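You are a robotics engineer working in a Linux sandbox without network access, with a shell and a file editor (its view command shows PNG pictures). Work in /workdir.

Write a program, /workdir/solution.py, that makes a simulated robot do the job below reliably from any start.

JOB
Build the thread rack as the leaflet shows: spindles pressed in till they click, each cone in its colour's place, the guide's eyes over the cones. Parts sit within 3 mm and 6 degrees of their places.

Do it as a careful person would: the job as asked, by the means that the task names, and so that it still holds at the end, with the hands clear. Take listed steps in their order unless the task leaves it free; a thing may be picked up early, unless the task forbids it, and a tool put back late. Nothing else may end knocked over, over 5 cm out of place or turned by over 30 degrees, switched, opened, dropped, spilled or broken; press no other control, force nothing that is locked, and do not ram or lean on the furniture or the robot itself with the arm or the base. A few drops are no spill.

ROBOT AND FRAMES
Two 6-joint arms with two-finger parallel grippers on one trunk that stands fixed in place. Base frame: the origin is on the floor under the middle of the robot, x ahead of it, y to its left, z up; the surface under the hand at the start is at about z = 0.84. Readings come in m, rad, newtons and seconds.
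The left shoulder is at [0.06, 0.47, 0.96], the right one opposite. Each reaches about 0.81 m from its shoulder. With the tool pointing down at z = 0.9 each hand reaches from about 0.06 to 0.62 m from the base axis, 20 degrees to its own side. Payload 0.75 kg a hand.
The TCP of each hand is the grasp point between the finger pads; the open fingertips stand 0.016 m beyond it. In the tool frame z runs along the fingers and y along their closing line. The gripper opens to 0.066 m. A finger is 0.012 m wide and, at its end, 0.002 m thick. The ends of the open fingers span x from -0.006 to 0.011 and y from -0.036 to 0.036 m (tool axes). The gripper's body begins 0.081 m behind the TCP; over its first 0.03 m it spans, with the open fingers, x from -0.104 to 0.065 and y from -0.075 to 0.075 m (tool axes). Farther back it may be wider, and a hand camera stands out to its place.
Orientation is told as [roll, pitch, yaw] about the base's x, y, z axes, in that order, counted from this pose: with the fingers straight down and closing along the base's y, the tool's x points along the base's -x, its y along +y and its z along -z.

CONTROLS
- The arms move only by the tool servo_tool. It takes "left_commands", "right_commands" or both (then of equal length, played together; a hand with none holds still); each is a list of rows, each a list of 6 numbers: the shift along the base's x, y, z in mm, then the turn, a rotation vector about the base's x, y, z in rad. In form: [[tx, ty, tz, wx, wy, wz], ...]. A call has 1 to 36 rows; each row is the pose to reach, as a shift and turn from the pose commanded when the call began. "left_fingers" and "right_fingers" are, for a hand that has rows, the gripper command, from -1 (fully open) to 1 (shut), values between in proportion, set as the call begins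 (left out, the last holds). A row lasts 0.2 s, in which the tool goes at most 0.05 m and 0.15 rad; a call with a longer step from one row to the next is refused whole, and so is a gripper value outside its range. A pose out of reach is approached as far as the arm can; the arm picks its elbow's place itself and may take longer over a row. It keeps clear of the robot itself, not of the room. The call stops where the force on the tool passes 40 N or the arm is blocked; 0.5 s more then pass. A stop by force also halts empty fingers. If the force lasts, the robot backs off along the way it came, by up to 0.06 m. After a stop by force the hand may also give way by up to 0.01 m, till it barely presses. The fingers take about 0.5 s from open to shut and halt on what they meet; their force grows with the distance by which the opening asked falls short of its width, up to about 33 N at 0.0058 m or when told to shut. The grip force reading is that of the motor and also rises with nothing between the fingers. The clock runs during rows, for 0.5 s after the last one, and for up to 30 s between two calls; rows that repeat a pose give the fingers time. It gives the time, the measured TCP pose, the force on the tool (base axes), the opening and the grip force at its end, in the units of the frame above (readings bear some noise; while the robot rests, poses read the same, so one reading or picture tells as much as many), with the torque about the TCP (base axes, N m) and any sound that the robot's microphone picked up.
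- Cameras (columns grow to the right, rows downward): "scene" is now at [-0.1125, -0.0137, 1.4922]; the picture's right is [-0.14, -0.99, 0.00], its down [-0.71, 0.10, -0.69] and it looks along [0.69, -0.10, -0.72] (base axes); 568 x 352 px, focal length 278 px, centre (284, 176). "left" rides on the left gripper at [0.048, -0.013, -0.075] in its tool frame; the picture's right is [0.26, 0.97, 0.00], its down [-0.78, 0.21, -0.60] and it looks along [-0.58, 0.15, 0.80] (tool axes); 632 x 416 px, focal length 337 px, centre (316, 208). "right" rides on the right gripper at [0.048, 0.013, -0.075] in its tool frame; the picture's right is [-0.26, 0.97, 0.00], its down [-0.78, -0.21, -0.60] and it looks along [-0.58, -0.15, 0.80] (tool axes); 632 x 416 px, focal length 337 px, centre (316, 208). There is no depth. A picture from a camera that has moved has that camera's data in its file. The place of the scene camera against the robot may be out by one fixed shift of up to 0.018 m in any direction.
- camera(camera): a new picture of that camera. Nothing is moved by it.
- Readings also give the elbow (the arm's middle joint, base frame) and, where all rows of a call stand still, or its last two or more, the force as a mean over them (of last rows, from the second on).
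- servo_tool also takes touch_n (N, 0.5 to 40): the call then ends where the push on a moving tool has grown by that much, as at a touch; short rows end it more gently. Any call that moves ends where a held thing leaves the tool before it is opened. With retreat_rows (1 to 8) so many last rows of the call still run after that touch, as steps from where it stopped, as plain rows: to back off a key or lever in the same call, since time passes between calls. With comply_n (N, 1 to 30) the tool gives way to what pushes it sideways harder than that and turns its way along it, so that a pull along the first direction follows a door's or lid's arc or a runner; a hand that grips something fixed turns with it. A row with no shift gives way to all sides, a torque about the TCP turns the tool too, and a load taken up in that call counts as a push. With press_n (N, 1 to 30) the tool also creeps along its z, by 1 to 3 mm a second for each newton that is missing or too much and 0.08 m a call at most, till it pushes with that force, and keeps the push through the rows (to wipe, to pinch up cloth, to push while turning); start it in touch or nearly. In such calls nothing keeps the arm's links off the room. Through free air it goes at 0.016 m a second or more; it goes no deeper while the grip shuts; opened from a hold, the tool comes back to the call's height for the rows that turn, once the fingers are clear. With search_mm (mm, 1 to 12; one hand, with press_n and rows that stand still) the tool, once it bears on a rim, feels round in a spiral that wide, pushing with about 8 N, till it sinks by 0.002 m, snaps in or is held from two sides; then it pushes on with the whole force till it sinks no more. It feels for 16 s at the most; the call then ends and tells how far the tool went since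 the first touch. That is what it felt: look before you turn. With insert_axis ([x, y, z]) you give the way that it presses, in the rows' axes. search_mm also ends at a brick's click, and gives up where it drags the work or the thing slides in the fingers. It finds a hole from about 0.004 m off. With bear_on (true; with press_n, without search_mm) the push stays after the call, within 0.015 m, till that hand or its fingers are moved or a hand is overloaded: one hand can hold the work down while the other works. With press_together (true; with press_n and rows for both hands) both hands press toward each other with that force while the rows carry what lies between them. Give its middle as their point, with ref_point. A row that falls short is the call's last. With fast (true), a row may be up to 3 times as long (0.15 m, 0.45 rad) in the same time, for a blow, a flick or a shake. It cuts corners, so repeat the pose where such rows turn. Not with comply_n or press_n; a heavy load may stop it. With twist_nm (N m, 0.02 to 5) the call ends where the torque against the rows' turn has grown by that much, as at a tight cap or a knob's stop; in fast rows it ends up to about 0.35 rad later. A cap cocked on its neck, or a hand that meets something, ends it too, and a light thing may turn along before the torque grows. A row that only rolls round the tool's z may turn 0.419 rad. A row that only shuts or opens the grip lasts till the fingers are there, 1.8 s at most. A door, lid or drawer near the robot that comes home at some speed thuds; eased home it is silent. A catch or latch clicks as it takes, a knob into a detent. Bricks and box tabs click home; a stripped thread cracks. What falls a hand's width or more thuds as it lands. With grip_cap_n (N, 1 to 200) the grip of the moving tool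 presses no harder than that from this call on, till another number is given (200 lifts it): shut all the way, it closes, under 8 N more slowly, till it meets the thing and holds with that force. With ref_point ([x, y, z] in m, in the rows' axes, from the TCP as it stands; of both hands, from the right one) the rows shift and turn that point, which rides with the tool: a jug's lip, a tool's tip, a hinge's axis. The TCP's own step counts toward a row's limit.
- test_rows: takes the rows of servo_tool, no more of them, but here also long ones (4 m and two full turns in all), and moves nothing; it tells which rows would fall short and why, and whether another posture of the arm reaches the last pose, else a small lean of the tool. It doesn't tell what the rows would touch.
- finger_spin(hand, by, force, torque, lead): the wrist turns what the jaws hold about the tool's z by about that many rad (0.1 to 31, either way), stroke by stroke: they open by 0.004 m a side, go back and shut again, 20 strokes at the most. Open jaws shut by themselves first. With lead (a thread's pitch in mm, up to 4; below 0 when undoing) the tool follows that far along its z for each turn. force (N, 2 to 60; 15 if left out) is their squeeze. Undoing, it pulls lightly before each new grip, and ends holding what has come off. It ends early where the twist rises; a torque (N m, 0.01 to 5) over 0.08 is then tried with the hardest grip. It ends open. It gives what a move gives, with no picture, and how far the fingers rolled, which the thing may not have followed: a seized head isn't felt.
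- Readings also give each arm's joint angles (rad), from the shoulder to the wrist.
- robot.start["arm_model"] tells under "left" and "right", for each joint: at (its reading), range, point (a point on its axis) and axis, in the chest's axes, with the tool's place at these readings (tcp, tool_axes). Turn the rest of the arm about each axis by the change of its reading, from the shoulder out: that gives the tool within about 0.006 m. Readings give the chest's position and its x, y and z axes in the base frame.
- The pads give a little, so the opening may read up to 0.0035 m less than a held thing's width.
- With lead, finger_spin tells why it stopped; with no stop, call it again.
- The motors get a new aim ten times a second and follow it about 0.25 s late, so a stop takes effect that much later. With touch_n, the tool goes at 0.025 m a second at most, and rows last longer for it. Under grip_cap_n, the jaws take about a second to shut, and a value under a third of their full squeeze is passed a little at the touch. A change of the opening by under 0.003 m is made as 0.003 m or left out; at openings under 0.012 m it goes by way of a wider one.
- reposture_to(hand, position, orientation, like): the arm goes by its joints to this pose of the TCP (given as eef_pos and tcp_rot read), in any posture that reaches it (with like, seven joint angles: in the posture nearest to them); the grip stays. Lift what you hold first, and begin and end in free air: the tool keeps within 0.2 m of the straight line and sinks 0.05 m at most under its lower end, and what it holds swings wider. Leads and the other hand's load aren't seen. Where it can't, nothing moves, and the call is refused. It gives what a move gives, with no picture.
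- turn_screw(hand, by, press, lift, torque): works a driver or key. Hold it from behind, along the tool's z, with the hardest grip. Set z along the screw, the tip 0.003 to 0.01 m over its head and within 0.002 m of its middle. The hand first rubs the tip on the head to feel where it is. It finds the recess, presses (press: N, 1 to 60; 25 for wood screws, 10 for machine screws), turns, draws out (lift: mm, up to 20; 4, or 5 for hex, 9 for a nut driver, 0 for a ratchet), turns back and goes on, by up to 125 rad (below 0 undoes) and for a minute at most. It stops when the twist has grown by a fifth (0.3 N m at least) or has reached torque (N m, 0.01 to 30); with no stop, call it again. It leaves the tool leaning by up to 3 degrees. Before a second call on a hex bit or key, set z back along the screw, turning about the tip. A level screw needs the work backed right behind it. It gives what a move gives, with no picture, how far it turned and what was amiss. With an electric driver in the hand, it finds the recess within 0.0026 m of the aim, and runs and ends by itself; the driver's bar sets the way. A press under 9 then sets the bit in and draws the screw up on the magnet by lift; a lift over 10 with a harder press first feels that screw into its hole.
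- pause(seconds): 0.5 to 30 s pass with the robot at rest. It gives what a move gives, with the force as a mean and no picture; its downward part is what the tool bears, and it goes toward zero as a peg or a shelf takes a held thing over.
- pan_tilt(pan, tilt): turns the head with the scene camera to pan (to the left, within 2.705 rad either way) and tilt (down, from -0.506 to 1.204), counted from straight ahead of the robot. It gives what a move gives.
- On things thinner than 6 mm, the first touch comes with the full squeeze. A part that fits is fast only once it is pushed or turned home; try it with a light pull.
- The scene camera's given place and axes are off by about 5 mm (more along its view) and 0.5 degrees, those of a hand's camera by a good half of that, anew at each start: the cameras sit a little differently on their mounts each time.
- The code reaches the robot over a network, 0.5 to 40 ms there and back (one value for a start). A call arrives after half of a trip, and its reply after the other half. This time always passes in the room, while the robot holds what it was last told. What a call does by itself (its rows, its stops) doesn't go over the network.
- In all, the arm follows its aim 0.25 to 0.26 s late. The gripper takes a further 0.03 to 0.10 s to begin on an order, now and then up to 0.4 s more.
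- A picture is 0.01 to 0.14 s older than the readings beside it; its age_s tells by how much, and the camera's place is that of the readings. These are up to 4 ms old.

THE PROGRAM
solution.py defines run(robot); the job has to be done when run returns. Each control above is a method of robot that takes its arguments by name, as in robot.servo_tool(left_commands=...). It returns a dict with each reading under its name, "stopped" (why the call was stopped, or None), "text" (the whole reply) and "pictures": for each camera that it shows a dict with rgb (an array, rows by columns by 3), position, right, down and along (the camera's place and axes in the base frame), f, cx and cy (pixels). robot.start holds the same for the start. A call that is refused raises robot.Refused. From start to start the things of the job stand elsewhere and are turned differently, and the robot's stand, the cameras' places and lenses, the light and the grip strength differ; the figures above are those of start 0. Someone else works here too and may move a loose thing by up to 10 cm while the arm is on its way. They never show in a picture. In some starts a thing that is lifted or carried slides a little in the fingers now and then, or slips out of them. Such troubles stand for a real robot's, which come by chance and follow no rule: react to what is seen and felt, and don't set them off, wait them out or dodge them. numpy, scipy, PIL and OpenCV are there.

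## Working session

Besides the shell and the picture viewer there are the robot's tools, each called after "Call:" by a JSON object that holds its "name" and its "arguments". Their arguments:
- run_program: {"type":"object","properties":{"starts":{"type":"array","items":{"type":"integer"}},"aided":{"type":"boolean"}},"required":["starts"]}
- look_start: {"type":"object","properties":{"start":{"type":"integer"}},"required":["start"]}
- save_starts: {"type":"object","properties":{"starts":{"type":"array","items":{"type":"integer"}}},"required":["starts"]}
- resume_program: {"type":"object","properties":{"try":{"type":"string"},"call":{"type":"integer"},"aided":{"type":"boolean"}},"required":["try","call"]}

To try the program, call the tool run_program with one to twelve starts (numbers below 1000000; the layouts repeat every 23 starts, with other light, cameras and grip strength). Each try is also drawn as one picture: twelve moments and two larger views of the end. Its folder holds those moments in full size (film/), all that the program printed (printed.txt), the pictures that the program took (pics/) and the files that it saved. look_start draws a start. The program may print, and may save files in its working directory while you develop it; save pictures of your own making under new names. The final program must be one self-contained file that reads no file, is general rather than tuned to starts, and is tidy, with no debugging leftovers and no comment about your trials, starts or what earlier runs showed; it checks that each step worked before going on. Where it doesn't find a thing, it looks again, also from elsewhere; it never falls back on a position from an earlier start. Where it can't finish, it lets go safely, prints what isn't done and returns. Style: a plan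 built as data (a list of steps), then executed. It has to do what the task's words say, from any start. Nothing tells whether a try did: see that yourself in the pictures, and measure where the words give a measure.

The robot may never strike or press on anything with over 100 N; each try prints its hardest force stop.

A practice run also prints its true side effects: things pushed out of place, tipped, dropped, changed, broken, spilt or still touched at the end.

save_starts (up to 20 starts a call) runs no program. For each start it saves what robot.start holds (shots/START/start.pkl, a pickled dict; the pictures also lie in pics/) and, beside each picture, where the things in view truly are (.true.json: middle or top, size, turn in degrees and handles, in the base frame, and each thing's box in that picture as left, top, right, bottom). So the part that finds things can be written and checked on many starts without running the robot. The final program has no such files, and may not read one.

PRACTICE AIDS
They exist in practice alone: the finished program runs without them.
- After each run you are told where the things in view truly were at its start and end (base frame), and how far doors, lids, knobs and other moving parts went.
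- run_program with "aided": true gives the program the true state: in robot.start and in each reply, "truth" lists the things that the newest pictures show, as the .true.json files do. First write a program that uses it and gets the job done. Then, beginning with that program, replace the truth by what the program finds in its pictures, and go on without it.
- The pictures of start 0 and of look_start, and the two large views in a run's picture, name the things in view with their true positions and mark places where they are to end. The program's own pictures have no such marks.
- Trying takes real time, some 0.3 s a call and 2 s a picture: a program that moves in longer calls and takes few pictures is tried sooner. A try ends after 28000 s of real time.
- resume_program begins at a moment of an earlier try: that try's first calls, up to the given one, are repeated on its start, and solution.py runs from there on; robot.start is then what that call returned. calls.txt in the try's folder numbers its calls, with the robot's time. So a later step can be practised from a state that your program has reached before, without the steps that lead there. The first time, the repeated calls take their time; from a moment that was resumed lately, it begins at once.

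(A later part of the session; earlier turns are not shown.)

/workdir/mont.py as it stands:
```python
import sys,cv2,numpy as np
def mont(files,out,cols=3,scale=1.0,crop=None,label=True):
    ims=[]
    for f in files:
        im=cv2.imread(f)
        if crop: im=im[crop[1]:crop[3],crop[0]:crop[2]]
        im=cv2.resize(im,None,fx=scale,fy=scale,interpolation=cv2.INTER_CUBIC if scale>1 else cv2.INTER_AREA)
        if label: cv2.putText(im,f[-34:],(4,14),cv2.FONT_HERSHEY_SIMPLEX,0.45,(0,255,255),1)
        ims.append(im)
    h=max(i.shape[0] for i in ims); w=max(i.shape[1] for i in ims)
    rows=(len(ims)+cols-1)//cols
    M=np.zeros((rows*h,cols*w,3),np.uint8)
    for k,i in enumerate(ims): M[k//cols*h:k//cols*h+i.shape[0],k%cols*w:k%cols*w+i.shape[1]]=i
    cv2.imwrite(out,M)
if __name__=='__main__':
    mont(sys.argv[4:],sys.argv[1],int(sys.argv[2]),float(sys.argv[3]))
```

View /workdir/v/a.png

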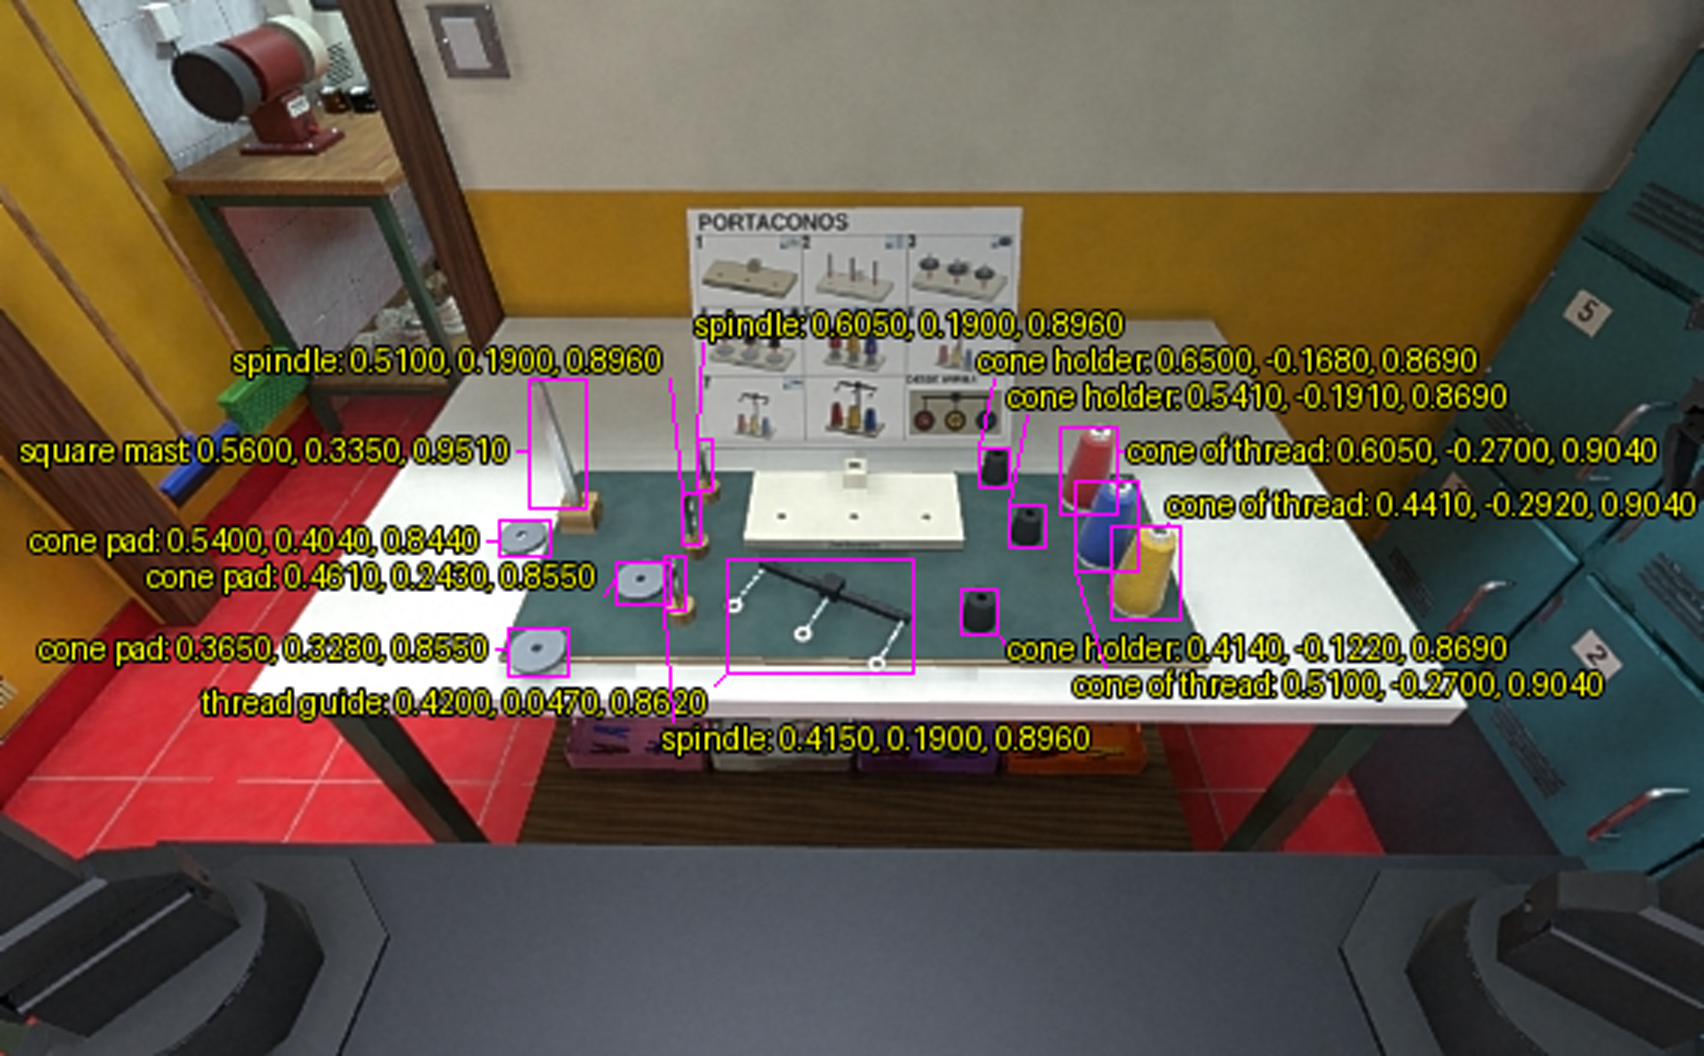

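View /workdir/v/b.png

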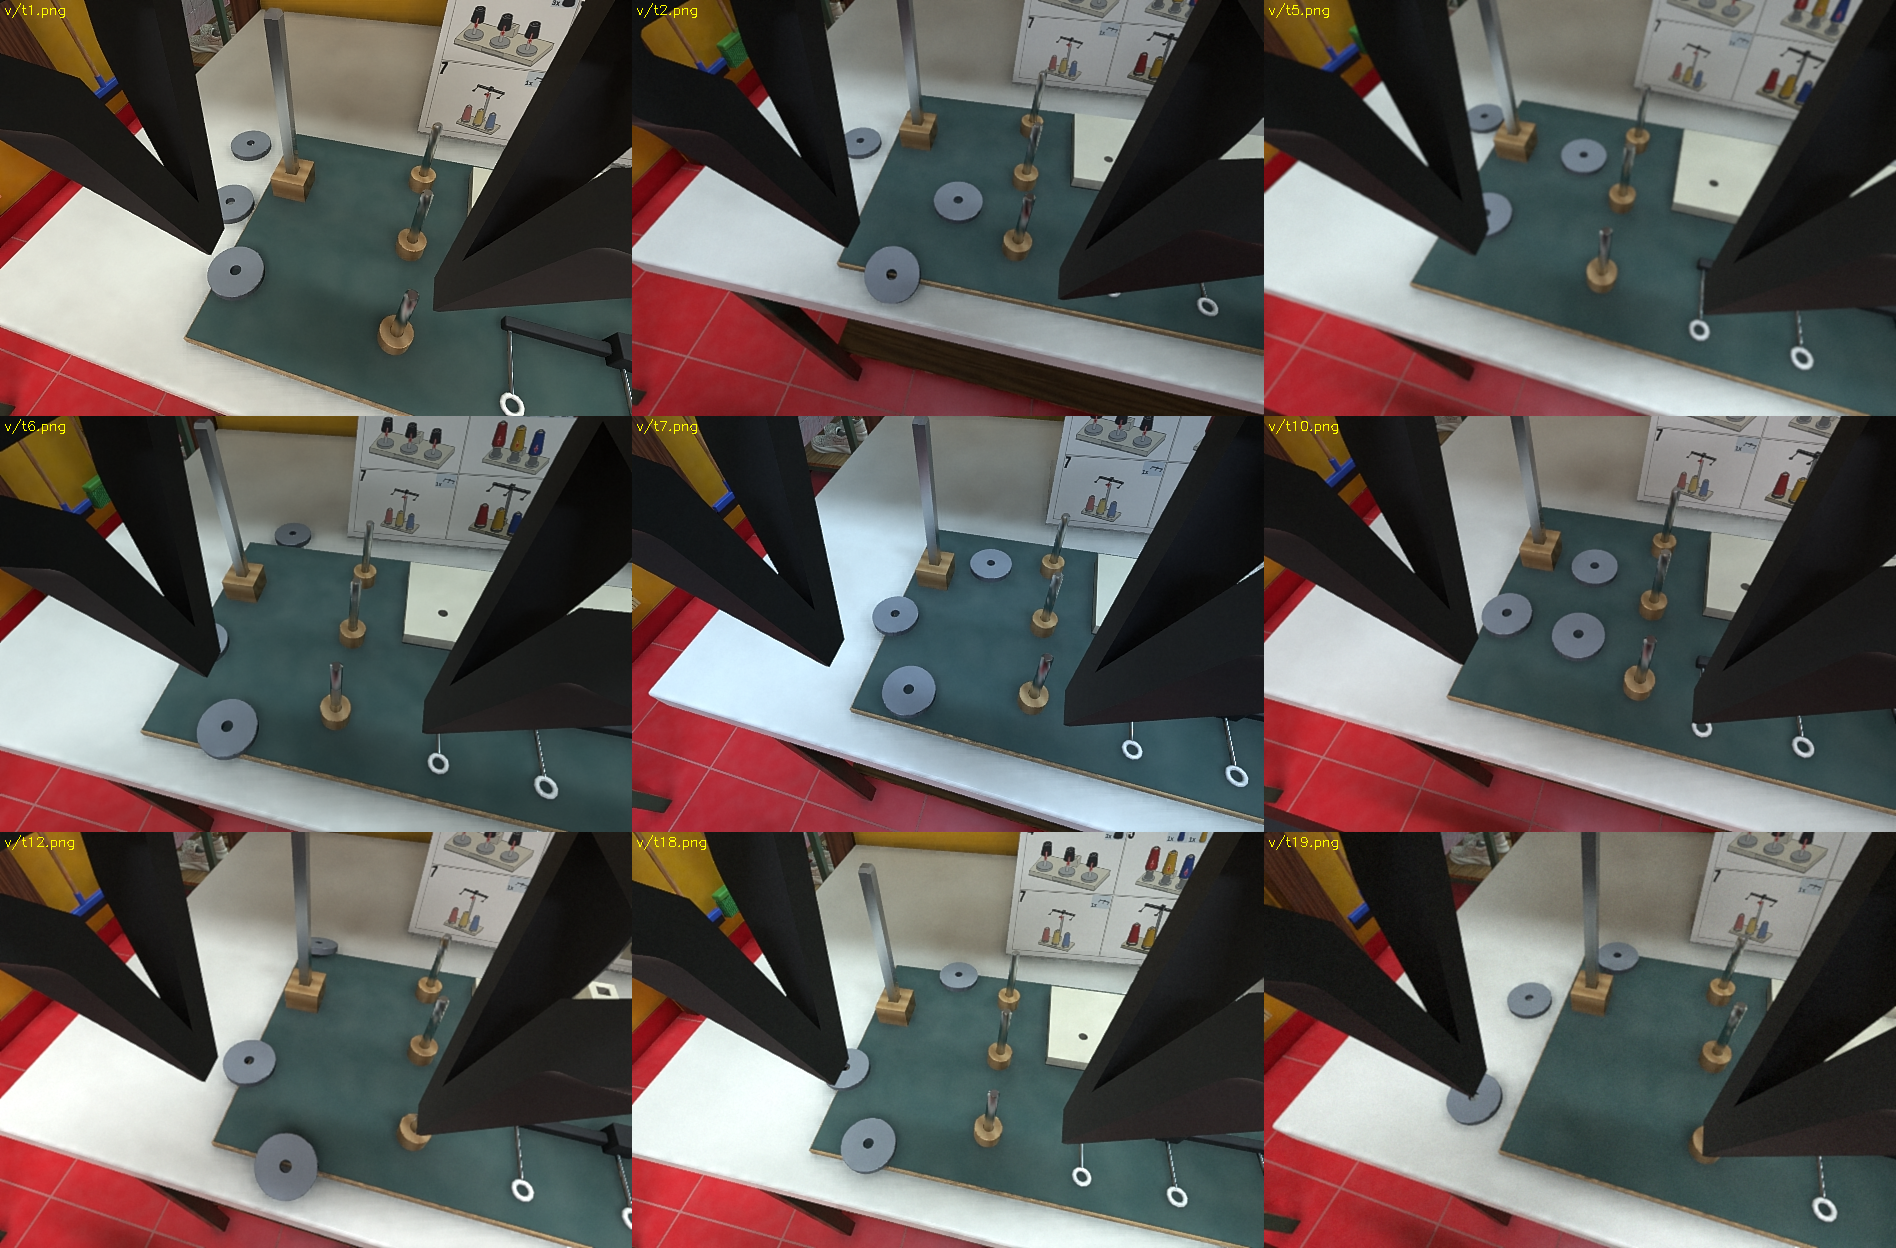

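```bash
mkdir -p /workdir/dev; cd /workdir/dev; cat > kin0.py <<'E'
import numpy as np, pickle, time
from scipy.spatial.transform import Rotation as Rot
def rv(v): return Rot.from_rotvec(v).as_matrix()
def vr(R): return Rot.from_matrix(R).as_rotvec()
def Rx(a): return rv([a,0,0])
def Ry(a): return rv([0,a,0])
def Rz(a): return rv([0,0,a])
DOWN=np.diag([-1.,1,-1])
def pose(R,p):
    T=np.eye(4);T[:3,:3]=R;T[:3,3]=p;return T
def inv(T): return pose(T[:3,:3].T,-T[:3,:3].T@T[:3,3])
SH={'left':np.array([.06,.47,.96]),'right':np.array([.06,-.47,.96])}
SG={'left':np.array([-1,1,1,-1,1,-1.]),'right':np.ones(6)}
LO=np.array([-3.054,-1.815,.035,-3.054,-1.833,-3.054]);HI=np.array([3.054,1.222,3.107,3.054,2.199,3.054])
E0=np.array([[0,0,1],[0,1,0],[-1,0,0.]])  # tool axes with tool along +x
TL=0.1997
def fk(h,q):
    a=np.array(q)*SG[h]
    R=Rz(a[0])@Ry(a[1]);p=SH[h]+R@[.06,0,.3]
    R=R@Ry(a[2]-np.pi/2);p=p+R@[.3,0,0]
    R=R@Rx(a[3])@Ry(a[4])@Rx(a[5])
    return pose(R@E0,p+R@[TL,0,0])
def ik(h,T,flip=False):
    w=T[:3,3]-TL*T[:3,2]-SH[h]
    a0=np.arctan2(w[1],w[0]);d=np.linalg.norm(w);U=np.hypot(.06,.3);F=.3
    c=(d*d-U*U-F*F)/(2*U*F)
    if c>1: return None
    b=np.arccos(c);el=np.arcsin(w[2]/d)+np.arctan2(F*np.sin(b),U+F*np.cos(b))
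    o=np.arctan2(.06,.3)
    a1=np.pi/2-o-el;a2=b+o
    M=(Rz(a0)@Ry(a1+a2-np.pi/2)).T@T[:3,:3]@E0.T
    s=-1 if flip else 1
    a4=s*np.arccos(np.clip(M[0,0],-1,1));a3=np.arctan2(s*M[1,0],-s*M[2,0]);a5=np.arctan2(s*M[0,1],s*M[0,2])
    return np.array([a0,a1,a2,a3,a4,a5])*SG[h]
def grip_rot(az,tilt,top=True):
    R=Rz(az)@Ry(-tilt)@DOWN
    return R@Rz(np.pi) if top else R
def read_T(r,h): return pose(Rot.from_euler('xyz',r[h+'_tcp_rot']).as_matrix()@DOWN,r[h+'_eef_pos'])
def read_q(r,h): return np.delete(np.array(r[h+'_joint angles']),2)
def rpy(R): return Rot.from_matrix(R@DOWN.T).as_euler('xyz')
E
python3 -c "
from kin0 import *
np.set_printoptions(precision=4,suppress=True)
for i in [0,3,12]:
  s=pickle.load(open(f'../shots/{i}/start.pkl','rb'))
  for h in SH:
    m=s['arm_model'][h];q=np.delete(m['at'],2);T=fk(h,q)
    print(T[:3,3]-np.array(m['tcp'])-s['chest position'],vr(T[:3,:3]@np.array(m['tool_axes'])),ik(h,T)-q, vr(T[:3,:3]@read_T(s,h)[:3,:3].T))
for p,t in [((.495,-.09,.95),35),((.495,-.005,.95),35),((.46,.09,.95),48),((.565,-.09,1.08),60),((.495,-.175,.95),35)]:
  rad=np.arctan2(p[1]+.47,p[0]-.06)
  for d in [-30,-20,-10,0,10,20,30]:
    T=pose(grip_rot(rad+np.radians(d),np.radians(t)),p);q=ik('right',T)
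    print(p,t,d,None if q is None else np.degrees(q).round())
"

```

```text
[ 0.0003  0.0003 -0.0001] [ 0.      0.0008 -0.0007] [-0.  0. -0.  0.  0. -0.] [ 0.      0.0001 -0.0011]
[ 0.0003  0.0003 -0.0001] [0.     0.0008 0.0007] [ 0.  0.  0. -0. -0. -0.] [-0.0007  0.0014  0.0004]
[ 0.0005  0.0004 -0.0001] [ 0.0001  0.0007 -0.0008] [ 0. -0.  0. -0.  0. -0.] [0.0007 0.0014 0.    ]
[ 0.0004 -0.0002 -0.0001] [0.0001 0.0009 0.0009] [ 0.  0. -0.  0.  0.  0.] [-0.0002  0.0005  0.0009]
[ 0.     -0.0005 -0.0002] [-0.0002  0.0008 -0.0007] [ 0. -0.  0. -0. -0.  0.] [-0.0007  0.0007 -0.0005]
[0.0002 0.0001 0.    ] [0.0001 0.0008 0.0007] [ 0. -0.  0. -0. -0.  0.] [0.0006 0.0017 0.0008]
(0.495, -0.09, 0.95) 35 -30 [  48.   28.   78.  -28.   48. -129.]
(0.495, -0.09, 0.95) 35 -20 [  46.   26.   81.  -21.   42. -143.]
(0.495, -0.09, 0.95) 35 -10 [  44.   25.   83.  -12.   38. -161.]
(0.495, -0.09, 0.95) 35 0 [ 41.  24.  84.   0.  37. 180.]
(0.495, -0.09, 0.95) 35 10 [ 39.  25.  83.  12.  38. 161.]
(0.495, -0.09, 0.95) 35 20 [ 36.  26.  81.  21.  42. 143.]
(0.495, -0.09, 0.95) 35 30 [ 34.  28.  78.  28.  48. 129.]
(0.495, -0.005, 0.95) 35 -30 [  53.   41.   55.  -24.   57. -135.]
(0.495, -0.005, 0.95) 35 -20 [  51.   39.   60.  -18.   50. -148.]
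(0.495, -0.005, 0.95) 35 -10 [  49.   37.   63.  -10.   46. -163.]
(0.495, -0.005, 0.95) 35 0 [ 47.  37.  63.  -0.  45. 180.]
(0.495, -0.005, 0.95) 35 10 [ 45.  37.  63.  10.  46. 163.]
(0.495, -0.005, 0.95) 35 20 [ 43.  39.  60.  18.  50. 148.]
(0.495, -0.005, 0.95) 35 30 [ 41.  41.  55.  24.  57. 135.]
(0.46, 0.09, 0.95) 48 -30 [  62.   49.   46.  -37.   50. -127.]
(0.46, 0.09, 0.95) 48 -20 [  60.   45.   54.  -30.   40. -139.]
(0.46, 0.09, 0.95) 48 -10 [  57.   43.   58.  -17.   33. -157.]
(0.46, 0.09, 0.95) 48 0 [ 54.  42.  59.   0.  31. 180.]
(0.46, 0.09, 0.95) 48 10 [ 52.  43.  58.  17.  33. 157.]
(0.46, 0.09, 0.95) 48 20 [ 49.  45.  54.  30.  40. 139.]
(0.46, 0.09, 0.95) 48 30 [ 47.  49.  46.  37.  50. 127.]
(0.565, -0.09, 1.08) 60 -30 [  47.   27.   67.  -51.   46. -117.]
(0.565, -0.09, 1.08) 60 -20 [  44.   24.   72.  -43.   35. -128.]
(0.565, -0.09, 1.08) 60 -10 [  41.   21.   76.  -28.   26. -148.]
(0.565, -0.09, 1.08) 60 0 [ 37.  21.  77.   0.  22. 180.]
(0.565, -0.09, 1.08) 60 10 [ 33.  21.  76.  28.  26. 148.]
(0.565, -0.09, 1.08) 60 20 [ 30.  24.  72.  43.  35. 128.]
(0.565, -0.09, 1.08) 60 30 [ 27.  27.  67.  51.  46. 117.]
(0.495, -0.175, 0.95) 35 -30 [  42.   18.   93.  -31.   43. -124.]
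(0.495, -0.175, 0.95) 35 -20 [  39.   17.   96.  -24.   37. -139.]
(0.495, -0.175, 0.95) 35 -10 [  37.   16.   98.  -13.   33. -158.]
(0.495, -0.175, 0.95) 35 0 [ 34.  15.  99.  -0.  31. 180.]
(0.495, -0.175, 0.95) 35 10 [ 31.  16.  98.  13.  33. 158.]
(0.495, -0.175, 0.95) 35 20 [ 29.  17.  96.  24.  37. 139.]
(0.495, -0.175, 0.95) 35 30 [ 26.  18.  93.  31.  43. 124.]
```

```bash
cd /workdir/dev; cat > h0.py <<'E'
class Log:
    def __init__(s,robot):
        s.robot=robot;s.log=[('start',{},robot.start)];s.r=robot.start;s.cmd={}
    def __getattr__(s,n):
        def f(**k):
            try: r=getattr(s.robot,n)(**k)
            except s.robot.Refused as e:
                print('REFUSED',n,e);return None
            s.log.append((n,k,r))
            if 'left_eef_pos' in r: s.r=r
            if r.get('stopped'): print('STOPPED',r['stopped'])
            return r
        return f
    def save(s): pickle.dump(s.log,open('log.pkl','wb'))
    def posture(s,h,T,flip=False):
        q=ik(h,T,flip)
        if q is None: print('unreach');return
        r=s.reposture_to(hand=h,position=T[:3,3].tolist(),orientation=rpy(T[:3,:3]).tolist(),like=np.insert(q,2,0).tolist())
        if r: s.cmd[h]=T
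        return r
    def rows(s,h,Ts,**k):
        C=s.cmd[h]
        rows=[np.r_[(T[:3,3]-C[:3,3])*1000,vr(T[:3,:3]@C[:3,:3].T)].tolist() for T in Ts]
        r=s.servo_tool(**{h+'_commands':rows},**k)
        if r: s.cmd[h]=Ts[-1]
        return r
    def go(s,h,T,step=.03,hold=0,**k):
        C=s.cmd[h];d=T[:3,3]-C[:3,3];w=vr(T[:3,:3]@C[:3,:3].T)
        n=max(1,int(np.ceil(max(np.linalg.norm(d)/step,np.linalg.norm(w)/.12))))
        return s.rows(h,[pose(rv(w*i/n)@C[:3,:3],C[:3,3]+d*i/n) for i in range(1,n+1)]+[T]*hold,**k)
    def err(s,h,tag=''):
        T=read_T(s.r,h);C=s.cmd[h];q=ik(h,C)
        print(tag,'t%.1f'%s.r['t'],'dp',((T[:3,3]-C[:3,3])*1000).round(1),'dw',np.degrees(vr(T[:3,:3]@C[:3,:3].T)).round(2),'dq',None if q is None else ((read_q(s.r,h)-q)*1000).round(),'F',s.r[h+'_force'],'w',s.r[h+'_gripper_width'],s.r[h+'_finger_force'])
def G(h,p,daz,tilt,top=True):
    rad=np.arctan2(p[1]-SH[h][1],p[0]-.06)
    return pose(grip_rot(rad+np.radians(daz),np.radians(tilt),top),p)
np.set_printoptions(precision=4,suppress=True,linewidth=160)
E
cat > e1.py <<'E'
def run(robot):
    L=Log(robot)
    t0=time.time()
    r=L.posture('right',G('right',(.40,-.22,1.10),-20,35));print(r['text']);print(r.keys());L.err('right')
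    r=L.camera(camera='right');print(r['text'],r.keys())
    L.camera(camera='scene')
    for p,d,t in [((.49,-.09,1.06),-20,35),((.49,-.09,.99),-20,35),((.49,-.09,.94),-20,35),((.53,-.09,.95),-40,35),((.40,-.09,.95),-40,35),((.40,-.09,.92),-40,35),((.40,-.28,.95),-20,35),((.40,-.28,1.06),-20,35),((.46,-.37,1.02),-20,35),((.35,-.5,1.02),-20,35),((.35,-.5,.95),-20,35),((.35,-.5,1.08),-20,35),((.45,-.12,1.08),-35,70)]:
        r=L.go('right',G('right',p,d,t));L.err('right',p)
        L.camera(camera='right')
    print(r['text'],r.keys())
    L.camera(camera='scene')
    for g in [-.5,0,.5,1,-1]:
        L.go('right',L.cmd['right'],right_fingers=g);L.err('right',g);L.camera(camera='right')
    L.go('right',G('right',(.35,-.5,1.10),-20,35))
    L.posture('left',G('left',(.35,.40,1.12),20,35));L.err('left')
    for p,d,t in [((.38,.30,1.06),20,35),((.38,.30,.93),20,35),((.34,.23,.92),20,35),((.365,.09,1.0),10,45),((.365,.09,.96),10,45),((.365,.09,1.12),10,45),((.51,.235,1.12),20,50),((.51,.235,1.08),20,50),((.51,.235,1.13),20,50),((.49,-.02,1.1),20,50),((.49,-.02,1.),20,50)]:
        r=L.go('left',G('left',p,d,t));L.err('left',p)
        L.camera(camera='left')
    L.camera(camera='scene')
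    print('real',time.time()-t0)
    L.save()
E
cat kin0.py h0.py e1.py > ../solution.py
```

```text
(no output)
```

Call:
{"name": "run_program", "arguments": {"starts": [0], "aided": true}}

```text
start 0: the program ran to its end; ended at 50 s after 65 calls; force stops 0; side effects: none; picture: runs/004_start0/film.png
truly, at the start (base frame, m): cone pad middle [0.33, 0.235, 0.855], turned 109.0 degrees; cone holder middle [0.515, -0.251, 0.869], turned -86.0 degrees; cone pad middle [0.39, 0.335, 0.844], turned -67.0 degrees; cone holder middle [0.397, -0.29, 0.869], turned -49.0 degrees; cone pad middle [0.606, 0.165, 0.855], turned 38.0 degrees; cone holder middle [0.622, -0.303, 0.865], turned 106.0 degrees; cone of thread middle [0.555, -0.37, 0.904], turned -90.0 degrees; cone of thread middle [0.321, -0.546, 0.863], turned -173.0 degrees; cone of thread middle [0.46, -0.37, 0.904], turned -90.0 degrees; square mast middle [0.51, 0.235, 0.951], turned -90.0 degrees; thread guide middle [0.374, -0.09, 0.862], turned -90.0 degrees; spindle middle [0.365, 0.09, 0.896], turned -90.0 degrees; spindle middle [0.46, 0.09, 0.896], turned -90.0 degrees; spindle middle [0.555, 0.09, 0.896], turned -90.0 degrees; thread kit board middle [0.46, -0.09, 0.86], turned -90.0 degrees; thread rack base middle [0.525, -0.09, 0.873], turned -90.0 degrees
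truly, at the end (base frame, m): cone pad middle [0.33, 0.235, 0.855], turned 109.0 degrees; cone holder middle [0.515, -0.251, 0.869], turned -86.0 degrees; cone pad middle [0.39, 0.335, 0.844], turned -67.0 degrees; cone holder middle [0.397, -0.29, 0.869], turned -49.0 degrees; cone holder middle [0.622, -0.303, 0.865], turned 106.0 degrees; cone of thread middle [0.555, -0.37, 0.904], turned -90.0 degrees; cone of thread middle [0.321, -0.546, 0.863], turned -173.0 degrees; cone of thread middle [0.46, -0.37, 0.904], turned -90.0 degrees; square mast middle [0.51, 0.235, 0.951], turned -90.0 degrees; thread guide middle [0.374, -0.09, 0.862], turned -90.0 degrees; spindle middle [0.365, 0.09, 0.896], turned -90.0 degrees; spindle middle [0.555, 0.09, 0.896], turned -90.0 degrees; thread rack base middle [0.525, -0.09, 0.873], turned -90.0 degrees; thread kit board middle [0.46, -0.09, 0.86], turned -90.0 degrees; leaflet middle [0.779, -0.107, 0.973], turned -90.0 degrees
_torque', 'left_gripper_width', 'left_finger_force', 'left_joint angles', 'left_elbow', 'right_eef_pos', 'right_tcp_rot', 'right_force', 'right_wrist_torque', 'right_gripper_width', 'right_finger_force', 'right_joint angles', 'right_elbow', "right joints allow a turn about the tool's z of", 'chest position', 'chest axes', 'head pan, tilt', 'truth', 'pictures'])
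-0.5 t24.0 dp [ -1.4  -2.4 -12.8] dw [-0.94  0.95 -0.02] dq [-0.  9. 20. -1. -4.  9.] F [-3.1, -4.2, 0.1] w 0.05 0.1
0 t24.9 dp [ -0.6  -2.3 -13.1] dw [-1.08  0.87 -0.34] dq [-0. 14. 17. -3.  3.  9.] F [-2.9, -6.0, -0.6] w 0.033 0.0
0.5 t25.8 dp [ -0.9  -1.3 -13.4] dw [-1.04  1.05 -0.18] dq [-0. 14. 15.  4.  0.  4.] F [-2.9, -2.9, -0.8] w 0.016 0.0
1 t26.8 dp [ -0.7  -2.1 -13.4] dw [-1.2   1.03 -0.38] dq [-0. 16. 15.  4.  5.  4.] F [-2.0, -6.2, 0.1] w 0.0 26.5
-1 t28.7 dp [ -0.9  -2.4 -14.1] dw [-1.28  1.25 -0.37] dq [-0. 16. 15.  9.  5. -1.] F [-0.6, -2.7, -0.9] w 0.066 0.1
 t34.1 dp [ 0.2  0.9 -4.8] dw [-0.03  1.08  0.77] dq [-4. 10. -0.  4.  6.  6.] F [3.1, -1.6, 2.7] w 0.066 0.1
(0.38, 0.3, 1.06) t35.6 dp [-2.   3.6 -3.8] dw [0.45 0.85 0.38] dq [-6.  1.  6.  5.  9. -5.] F [-1.6, 1.6, 1.3] w 0.066 0.2
(0.38, 0.3, 0.93) t37.2 dp [-2.5  1.1 -2.8] dw [0.42 0.63 0.32] dq [ 5.  4. -0.  2. 10.  3.] F [1.1, 0.4, 2.6] w 0.066 0.2
(0.34, 0.23, 0.92) t38.3 dp [-1.6  5.  -4.2] dw [0.56 0.82 0.28] dq [ -8.   0.   9.  18.   2. -20.] F [-0.7, 1.8, 1.6] w 0.066 0.0
(0.365, 0.09, 1.0) t40.0 dp [ -2.4   6.1 -10.4] dw [1.33 1.08 0.41] dq [-2.  3. 18.  2.  8.  2.] F [-3.0, 3.8, -0.7] w 0.066 0.0
(0.365, 0.09, 0.96) t40.9 dp [-0.2  1.1 -4.3] dw [0.75 0.67 0.37] dq [ 0.  9. -5. 12. 14. -8.] F [1.1, 0.4, 3.5] w 0.066 0.0
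(0.365, 0.09, 1.12) t42.6 dp [ -0.6  -1.9 -20.6] dw [2.   1.71 0.2 ] dq [ 4. 29. 15. -3.  3.  8.] F [0.5, 0.4, -4.0] w 0.066 0.1
(0.51, 0.235, 1.12) t44.6 dp [ -3.3   1.8 -13.6] dw [ 0.99  1.34 -0.54] dq [ -3.   2.  31.   8.  -9. -12.] F [-5.2, 3.2, -2.4] w 0.066 0.0
(0.51, 0.235, 1.08) t45.5 dp [-0.6  1.8 -4.3] dw [0.49 0.84 0.13] dq [ -3.   6.   0.  10.   8. -12.] F [0.6, -0.2, 1.7] w 0.066 0.1
(0.51, 0.235, 1.13) t46.4 dp [ -0.2   0.4 -20.5] dw [1.19 1.95 0.1 ] dq [-1. 19. 26. -2. -4.  5.] F [-0.9, 0.5, -3.7] w 0.066 0.1
(0.49, -0.02, 1.1) t48.7 dp [ -0.7   2.  -15.4] dw [1.28 1.23 0.26] dq [-2.  5. 28.  2. -1.  4.] F [-7.4, 8.9, -3.0] w 0.066 0.1
(0.49, -0.02, 1.0) t50.1 dp [ 0.5  1.3 -9.7] dw [0.9  0.86 0.08] dq [ -2.  15.  -2.  11.   7. -10.] F [2.0, -1.5, 2.3] w 0.066 0.1
real 47.6809401512146
```

```bash
cd /workdir; ls runs/004_start0 runs/004_start0/pics | head -80; cut -c1-260 runs/004_start0/printed.txt | head -70; head -5 runs/004_start0/calls.txt | cut -c1-200
```

```text
runs/004_start0:
calls.txt
film
film.png
log.pkl
pics
printed.txt
solution.py

runs/004_start0/pics:
000_left.json
000_left.png
000_right.json
000_right.png
000_scene.json
000_scene.png
002_right.json
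002_right.png
003_scene.json
003_scene.png
005_right.json
005_right.png
007_right.json
007_right.png
009_right.json
009_right.png
012_right.json
012_right.png
014_right.json
014_right.png
016_right.json
016_right.png
018_right.json
018_right.png
021_right.json
021_right.png
023_right.json
023_right.png
025_right.json
025_right.png
027_right.json
027_right.png
030_right.json
030_right.png
032_right.json
032_right.png
033_scene.json
033_scene.png
035_right.json
035_right.png
037_right.json
037_right.png
039_right.json
039_right.png
041_right.json
041_right.png
044_right.json
044_right.png
049_left.json
049_left.png
051_left.json
051_left.png
053_left.json
053_left.png
056_left.json
056_left.png
058_left.json
058_left.png
060_left.json
060_left.png
062_left.json
062_left.png
065_left.json
065_left.png
067_left.json
067_left.png
069_left.json
069_left.png
071_left.json
071_left.png
t: 3.3
left_eef_pos: [0.3428, 0.6988, 1.0772]
left_tcp_rot: [-0.016, 0.021, 0.004]
left_force: [0.7, 1.4, 1.3]
left_wrist_torque: [0.0, 0.06, 0.01]
left_gripper_width: 0.066
left_finger_force: 0.0
left_joint angles: [-0.681, 0.033, 0.0, 1.473, -0.002, 1.662, -0.677]
left_elbow: [0.1139, 0.5141, 1.258]
right_eef_pos: [0.3996, -0.2172, 1.0889]
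right_tcp_rot: [0.005, 0.581, -2.854]
right_force: [3.9, 5.7, 3.2]
right_wrist_torque: [0.01, 0.12, -0.13]
right_gripper_width: 0.066
right_finger_force: 0.0
right_joint angles: [0.761, -0.12, 0.0, 1.723, -0.3, 1.033, -2.58]
right_elbow: [0.0769, -0.4542, 1.2648]
chest position: [-0.0, -0.0, 0.9601]
chest axes: [[1.0, 0.0, 0.0], [0.0, 1.0, 0.0], [0.0, 0.0, 1.0]]
head pan, tilt: [-0.143, 0.803]
dict_keys(['stopped', 'text', 't', 'left_eef_pos', 'left_tcp_rot', 'left_force', 'left_wrist_torque', 'left_gripper_width', 'left_finger_force', 'left_joint angles', 'left_elbow', 'right_eef_pos', 'right_tcp_rot', 'right_force', 'right_wrist_torque', 'right_gr
 t3.3 dp [ -0.4   2.8 -11.1] dw [-0.71  1.57 -0.01] dq [ 3. 22.  4. 10.  4.  1.] F [3.9, 5.7, 3.2] w 0.066 0.0
taken dict_keys(['stopped', 'text', 'taken', 'truth', 'pictures'])
(0.49, -0.09, 1.06) t5.0 dp [ -0.8  -5.  -10.2] dw [-1.03  1.07 -0.56] dq [-5.  2. 21.  0.  4.  2.] F [-5.8, -5.4, -2.9] w 0.066 0.1
(0.49, -0.09, 0.99) t6.1 dp [-0.3 -2.2 -4.8] dw [-0.77  0.8  -0.13] dq [-3.  9. -3.  2. 11. -5.] F [1.0, -0.8, 3.0] w 0.066 0.0
(0.49, -0.09, 0.94) t7.0 dp [-0.8 -3.  -5.7] dw [-0.73  0.69 -0.07] dq [-3.  7.  2.  3.  6. -5.] F [0.3, 1.5, 1.8] w 0.066 0.0
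(0.53, -0.09, 0.95) t8.3 dp [ -1.6  -5.2 -12.9] dw [-0.79  1.32  0.17] dq [ -8.   6.  26.   8. -11.  -9.] F [-5.6, -6.3, -1.4] w 0.066 0.0
(0.4, -0.09, 0.95) t9.9 dp [  0.8  -2.7 -19.3] dw [-1.55  1.38 -0.11] dq [-7. 36.  5.  7. -6. -5.] F [4.2, 5.3, -1.3] w 0.066 0.0
(0.4, -0.09, 0.92) t10.6 dp [ 0.5 -3.2 -5.8] dw [-0.42  0.63 -0.18] dq [-7.  7.  6.  5. -6. -5.] F [0.7, 0.4, 2.3] w 0.066 0.1
(0.4, -0.28, 0.95) t12.5 dp [-0.4 -1.4 -9. ] dw [-0.73  0.98 -0.27] dq [ 0. 23.  2. -7. -0.  9.] F [3.9, 4.2, -0.8] w 0.066 0.0
(0.4, -0.28, 1.06) t13.8 dp [  0.1  -1.5 -14.8] dw [-1.02  1.57 -0.68] dq [ 0. 23. 15. -8. -4. 16.] F [0.6, -0.3, -3.2] w 0.066 0.0
(0.46, -0.37, 1.02) t15.4 dp [-0.8 -0.2 -4.4] dw [-0.13  1.1   0.38] dq [ -5.  11.  -3.  15.   6. -23.] F [-1.5, -0.1, 1.4] w 0.066 0.0
(0.35, -0.5, 1.02) t17.1 dp [ 2.8  1.8 -4.3] dw [0.01 0.56 0.27] dq [ 5. 21. -3. -4. -7.  6.] F [3.5, 1.3, 1.4] w 0.066 0.0
(0.35, -0.5, 0.95) t18.2 dp [-1.8  0.7 -2.5] dw [-0.04  0.46  0.33] dq [ 1.  1.  5.  2. -3. -6.] F [0.6, 0.7, 2.6] w 0.066 0.0
(0.35, -0.5, 1.08) t19.7 dp [ -2.5  -1.1 -11.8] dw [-0.16  1.41 -0.43] dq [-1.  8. 24. -4. -7.  8.] F [0.6, 0.0, -3.9] w 0.066 0.1
(0.45, -0.12, 1.08) t23.1 dp [ -1.8  -3.8 -14. ] dw [-1.12  1.27 -0.28] dq [-2.  9. 24.  4.  2.  6.] F [-2.8, -5.9, -0.2] w 0.066 0.0
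t: 23.1
left_eef_pos: [0.3424, 0.6986, 1.077]
left_tcp_rot: [-0.016, 0.021, 0.004]
left_force: [0.7, 0.0, 0.0]
left_wrist_torque: [-0.04, 0.03, 0.0]
left_gripper_width: 0.066
left_finger_force: 0.0
left_joint angles: [-0.681, 0.033, 0.0, 1.475, -0.002, 1.66, -0.677]
left_elbow: [0.1139, 0.5141, 1.258]
right_eef_pos: [0.4482, -0.1238, 1.066]
right_tcp_rot: [0.046, 1.197, -2.983]
right_force: [-2.8, -5.9, -0.2]
right_wrist_torque: [-0.05, -0.01, -0.05]
right_gripper_width: 0.066
right_finger_force: 0.0
right_joint angles: [1.012, 0.154, 0.0, 1.789, -1.396, 0.84, -1.415]
right_elbow: [0.1147, -0.3809, 1.2472]
right joints allow a turn about the tool's z of: [4.363, -1.571]
chest position: [-0.0, -0.0, 0.9601]
chest axes: [[1.0, 0.0, 0.0], [0.0, 1.0, 0.0], [0.0, 0.0, 1.0]]
head pan, tilt: [-0.143, 0.803] dict_keys(['stopped', 'text', 't', 'left_eef_pos', 'left_tcp_rot', 'left_force', 'left_wrist_torque', 'left_gripper_width', 'left_finger_force', 'left_joint angles', 'left_elbow', 'right_eef_pos', 'right_tcp_rot', 'right_force',
-0.5 t24.0 dp [ -1.4  -2.4 -12.8] dw [-0.94  0.95 -0.02] dq [-0.  9. 20. -1. -4.  9.] F [-3.1, -4.2, 0.1] w 0.05 0.1
0 t24.9 dp [ -0.6  -2.3 -13.1] dw [-1.08  0.87 -0.34] dq [-0. 14. 17. -3.  3.  9.] F [-2.9, -6.0, -0.6] w 0.033 0.0
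0.5 t25.8 dp [ -0.9  -1.3 -13.4] dw [-1.04  1.05 -0.18] dq [-0. 14. 15.  4.  0.  4.] F [-2.9, -2.9, -0.8] w 0.016 0.0
1 t26.8 dp [ -0.7  -2.1 -13.4] dw [-1.2   1.03 -0.38] dq [-0. 16. 15.  4.  5.  4.] F [-2.0, -6.2, 0.1] w 0.0 26.5
-1 t28.7 dp [ -0.9  -2.4 -14.1] dw [-1.28  1.25 -0.37] dq [-0. 16. 15.  9.  5. -1.] F [-0.6, -2.7, -0.9] w 0.066 0.1
 t34.1 dp [ 0.2  0.9 -4.8] dw [-0.03  1.08  0.77] dq [-4. 10. -0.  4.  6.  6.] F [3.1, -1.6, 2.7] w 0.066 0.1
(0.38, 0.3, 1.06) t35.6 dp [-2.   3.6 -3.8] dw [0.45 0.85 0.38] dq [-6.  1.  6.  5.  9. -5.] F [-1.6, 1.6, 1.3] w 0.066 0.2
(0.38, 0.3, 0.93) t37.2 dp [-2.5  1.1 -2.8] dw [0.42 0.63 0.32] dq [ 5.  4. -0.  2. 10.  3.] F [1.1, 0.4, 2.6] w 0.066 0.2
(0.34, 0.23, 0.92) t38.3 dp [-1.6  5.  -4.2] dw [0.56 0.82 0.28] dq [ -8.   0.   9.  18.   2. -20.] F [-0.7, 1.8, 1.6] w 0.066 0.0
(0.365, 0.09, 1.0) t40.0 dp [ -2.4   6.1 -10.4] dw [1.33 1.08 0.41] dq [-2.  3. 18.  2.  8.  2.] F [-3.0, 3.8, -0.7] w 0.066 0.0
(0.365, 0.09, 0.96) t40.9 dp [-0.2  1.1 -4.3] dw [0.75 0.67 0.37] dq [ 0.  9. -5. 12. 14. -8.] F [1.1, 0.4, 3.5] w 0.066 0.0
(0.365, 0.09, 1.12) t42.6 dp [ -0.6  -1.9 -20.6] dw [2.   1.71 0.2 ] dq [ 4. 29. 15. -3.  3.  8.] F [0.5, 0.4, -4.0] w 0.066 0.1
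(0.51, 0.235, 1.12) t44.6 dp [ -3.3   1.8 -13.6] dw [ 0.99  1.34 -0.54] dq [ -3.   2.  31.   8.  -9. -12.] F [-5.2, 3.2, -2.4] w 0.066 0.0
1 3.3 s reposture_to
2 3.3 s camera
3 3.3 s camera
4 5.0 s servo_tool
5 5.0 s camera
```

```bash
cd /workdir; P=runs/004_start0/pics; python3 mont.py v/a.png 3 1 $P/00[5-9]_right.png $P/01*_right.png $P/02*_right.png $P/03[02]_right.png;  python3 mont.py v/b.png 3 1 $P/04[9]_left.png $P/0[567]*_left.png;  python3 mont.py v/c.png 2 1.5 $P/03[2579]_right.png $P/041_right.png $P/033_scene.png
```

```text
(no output)
```

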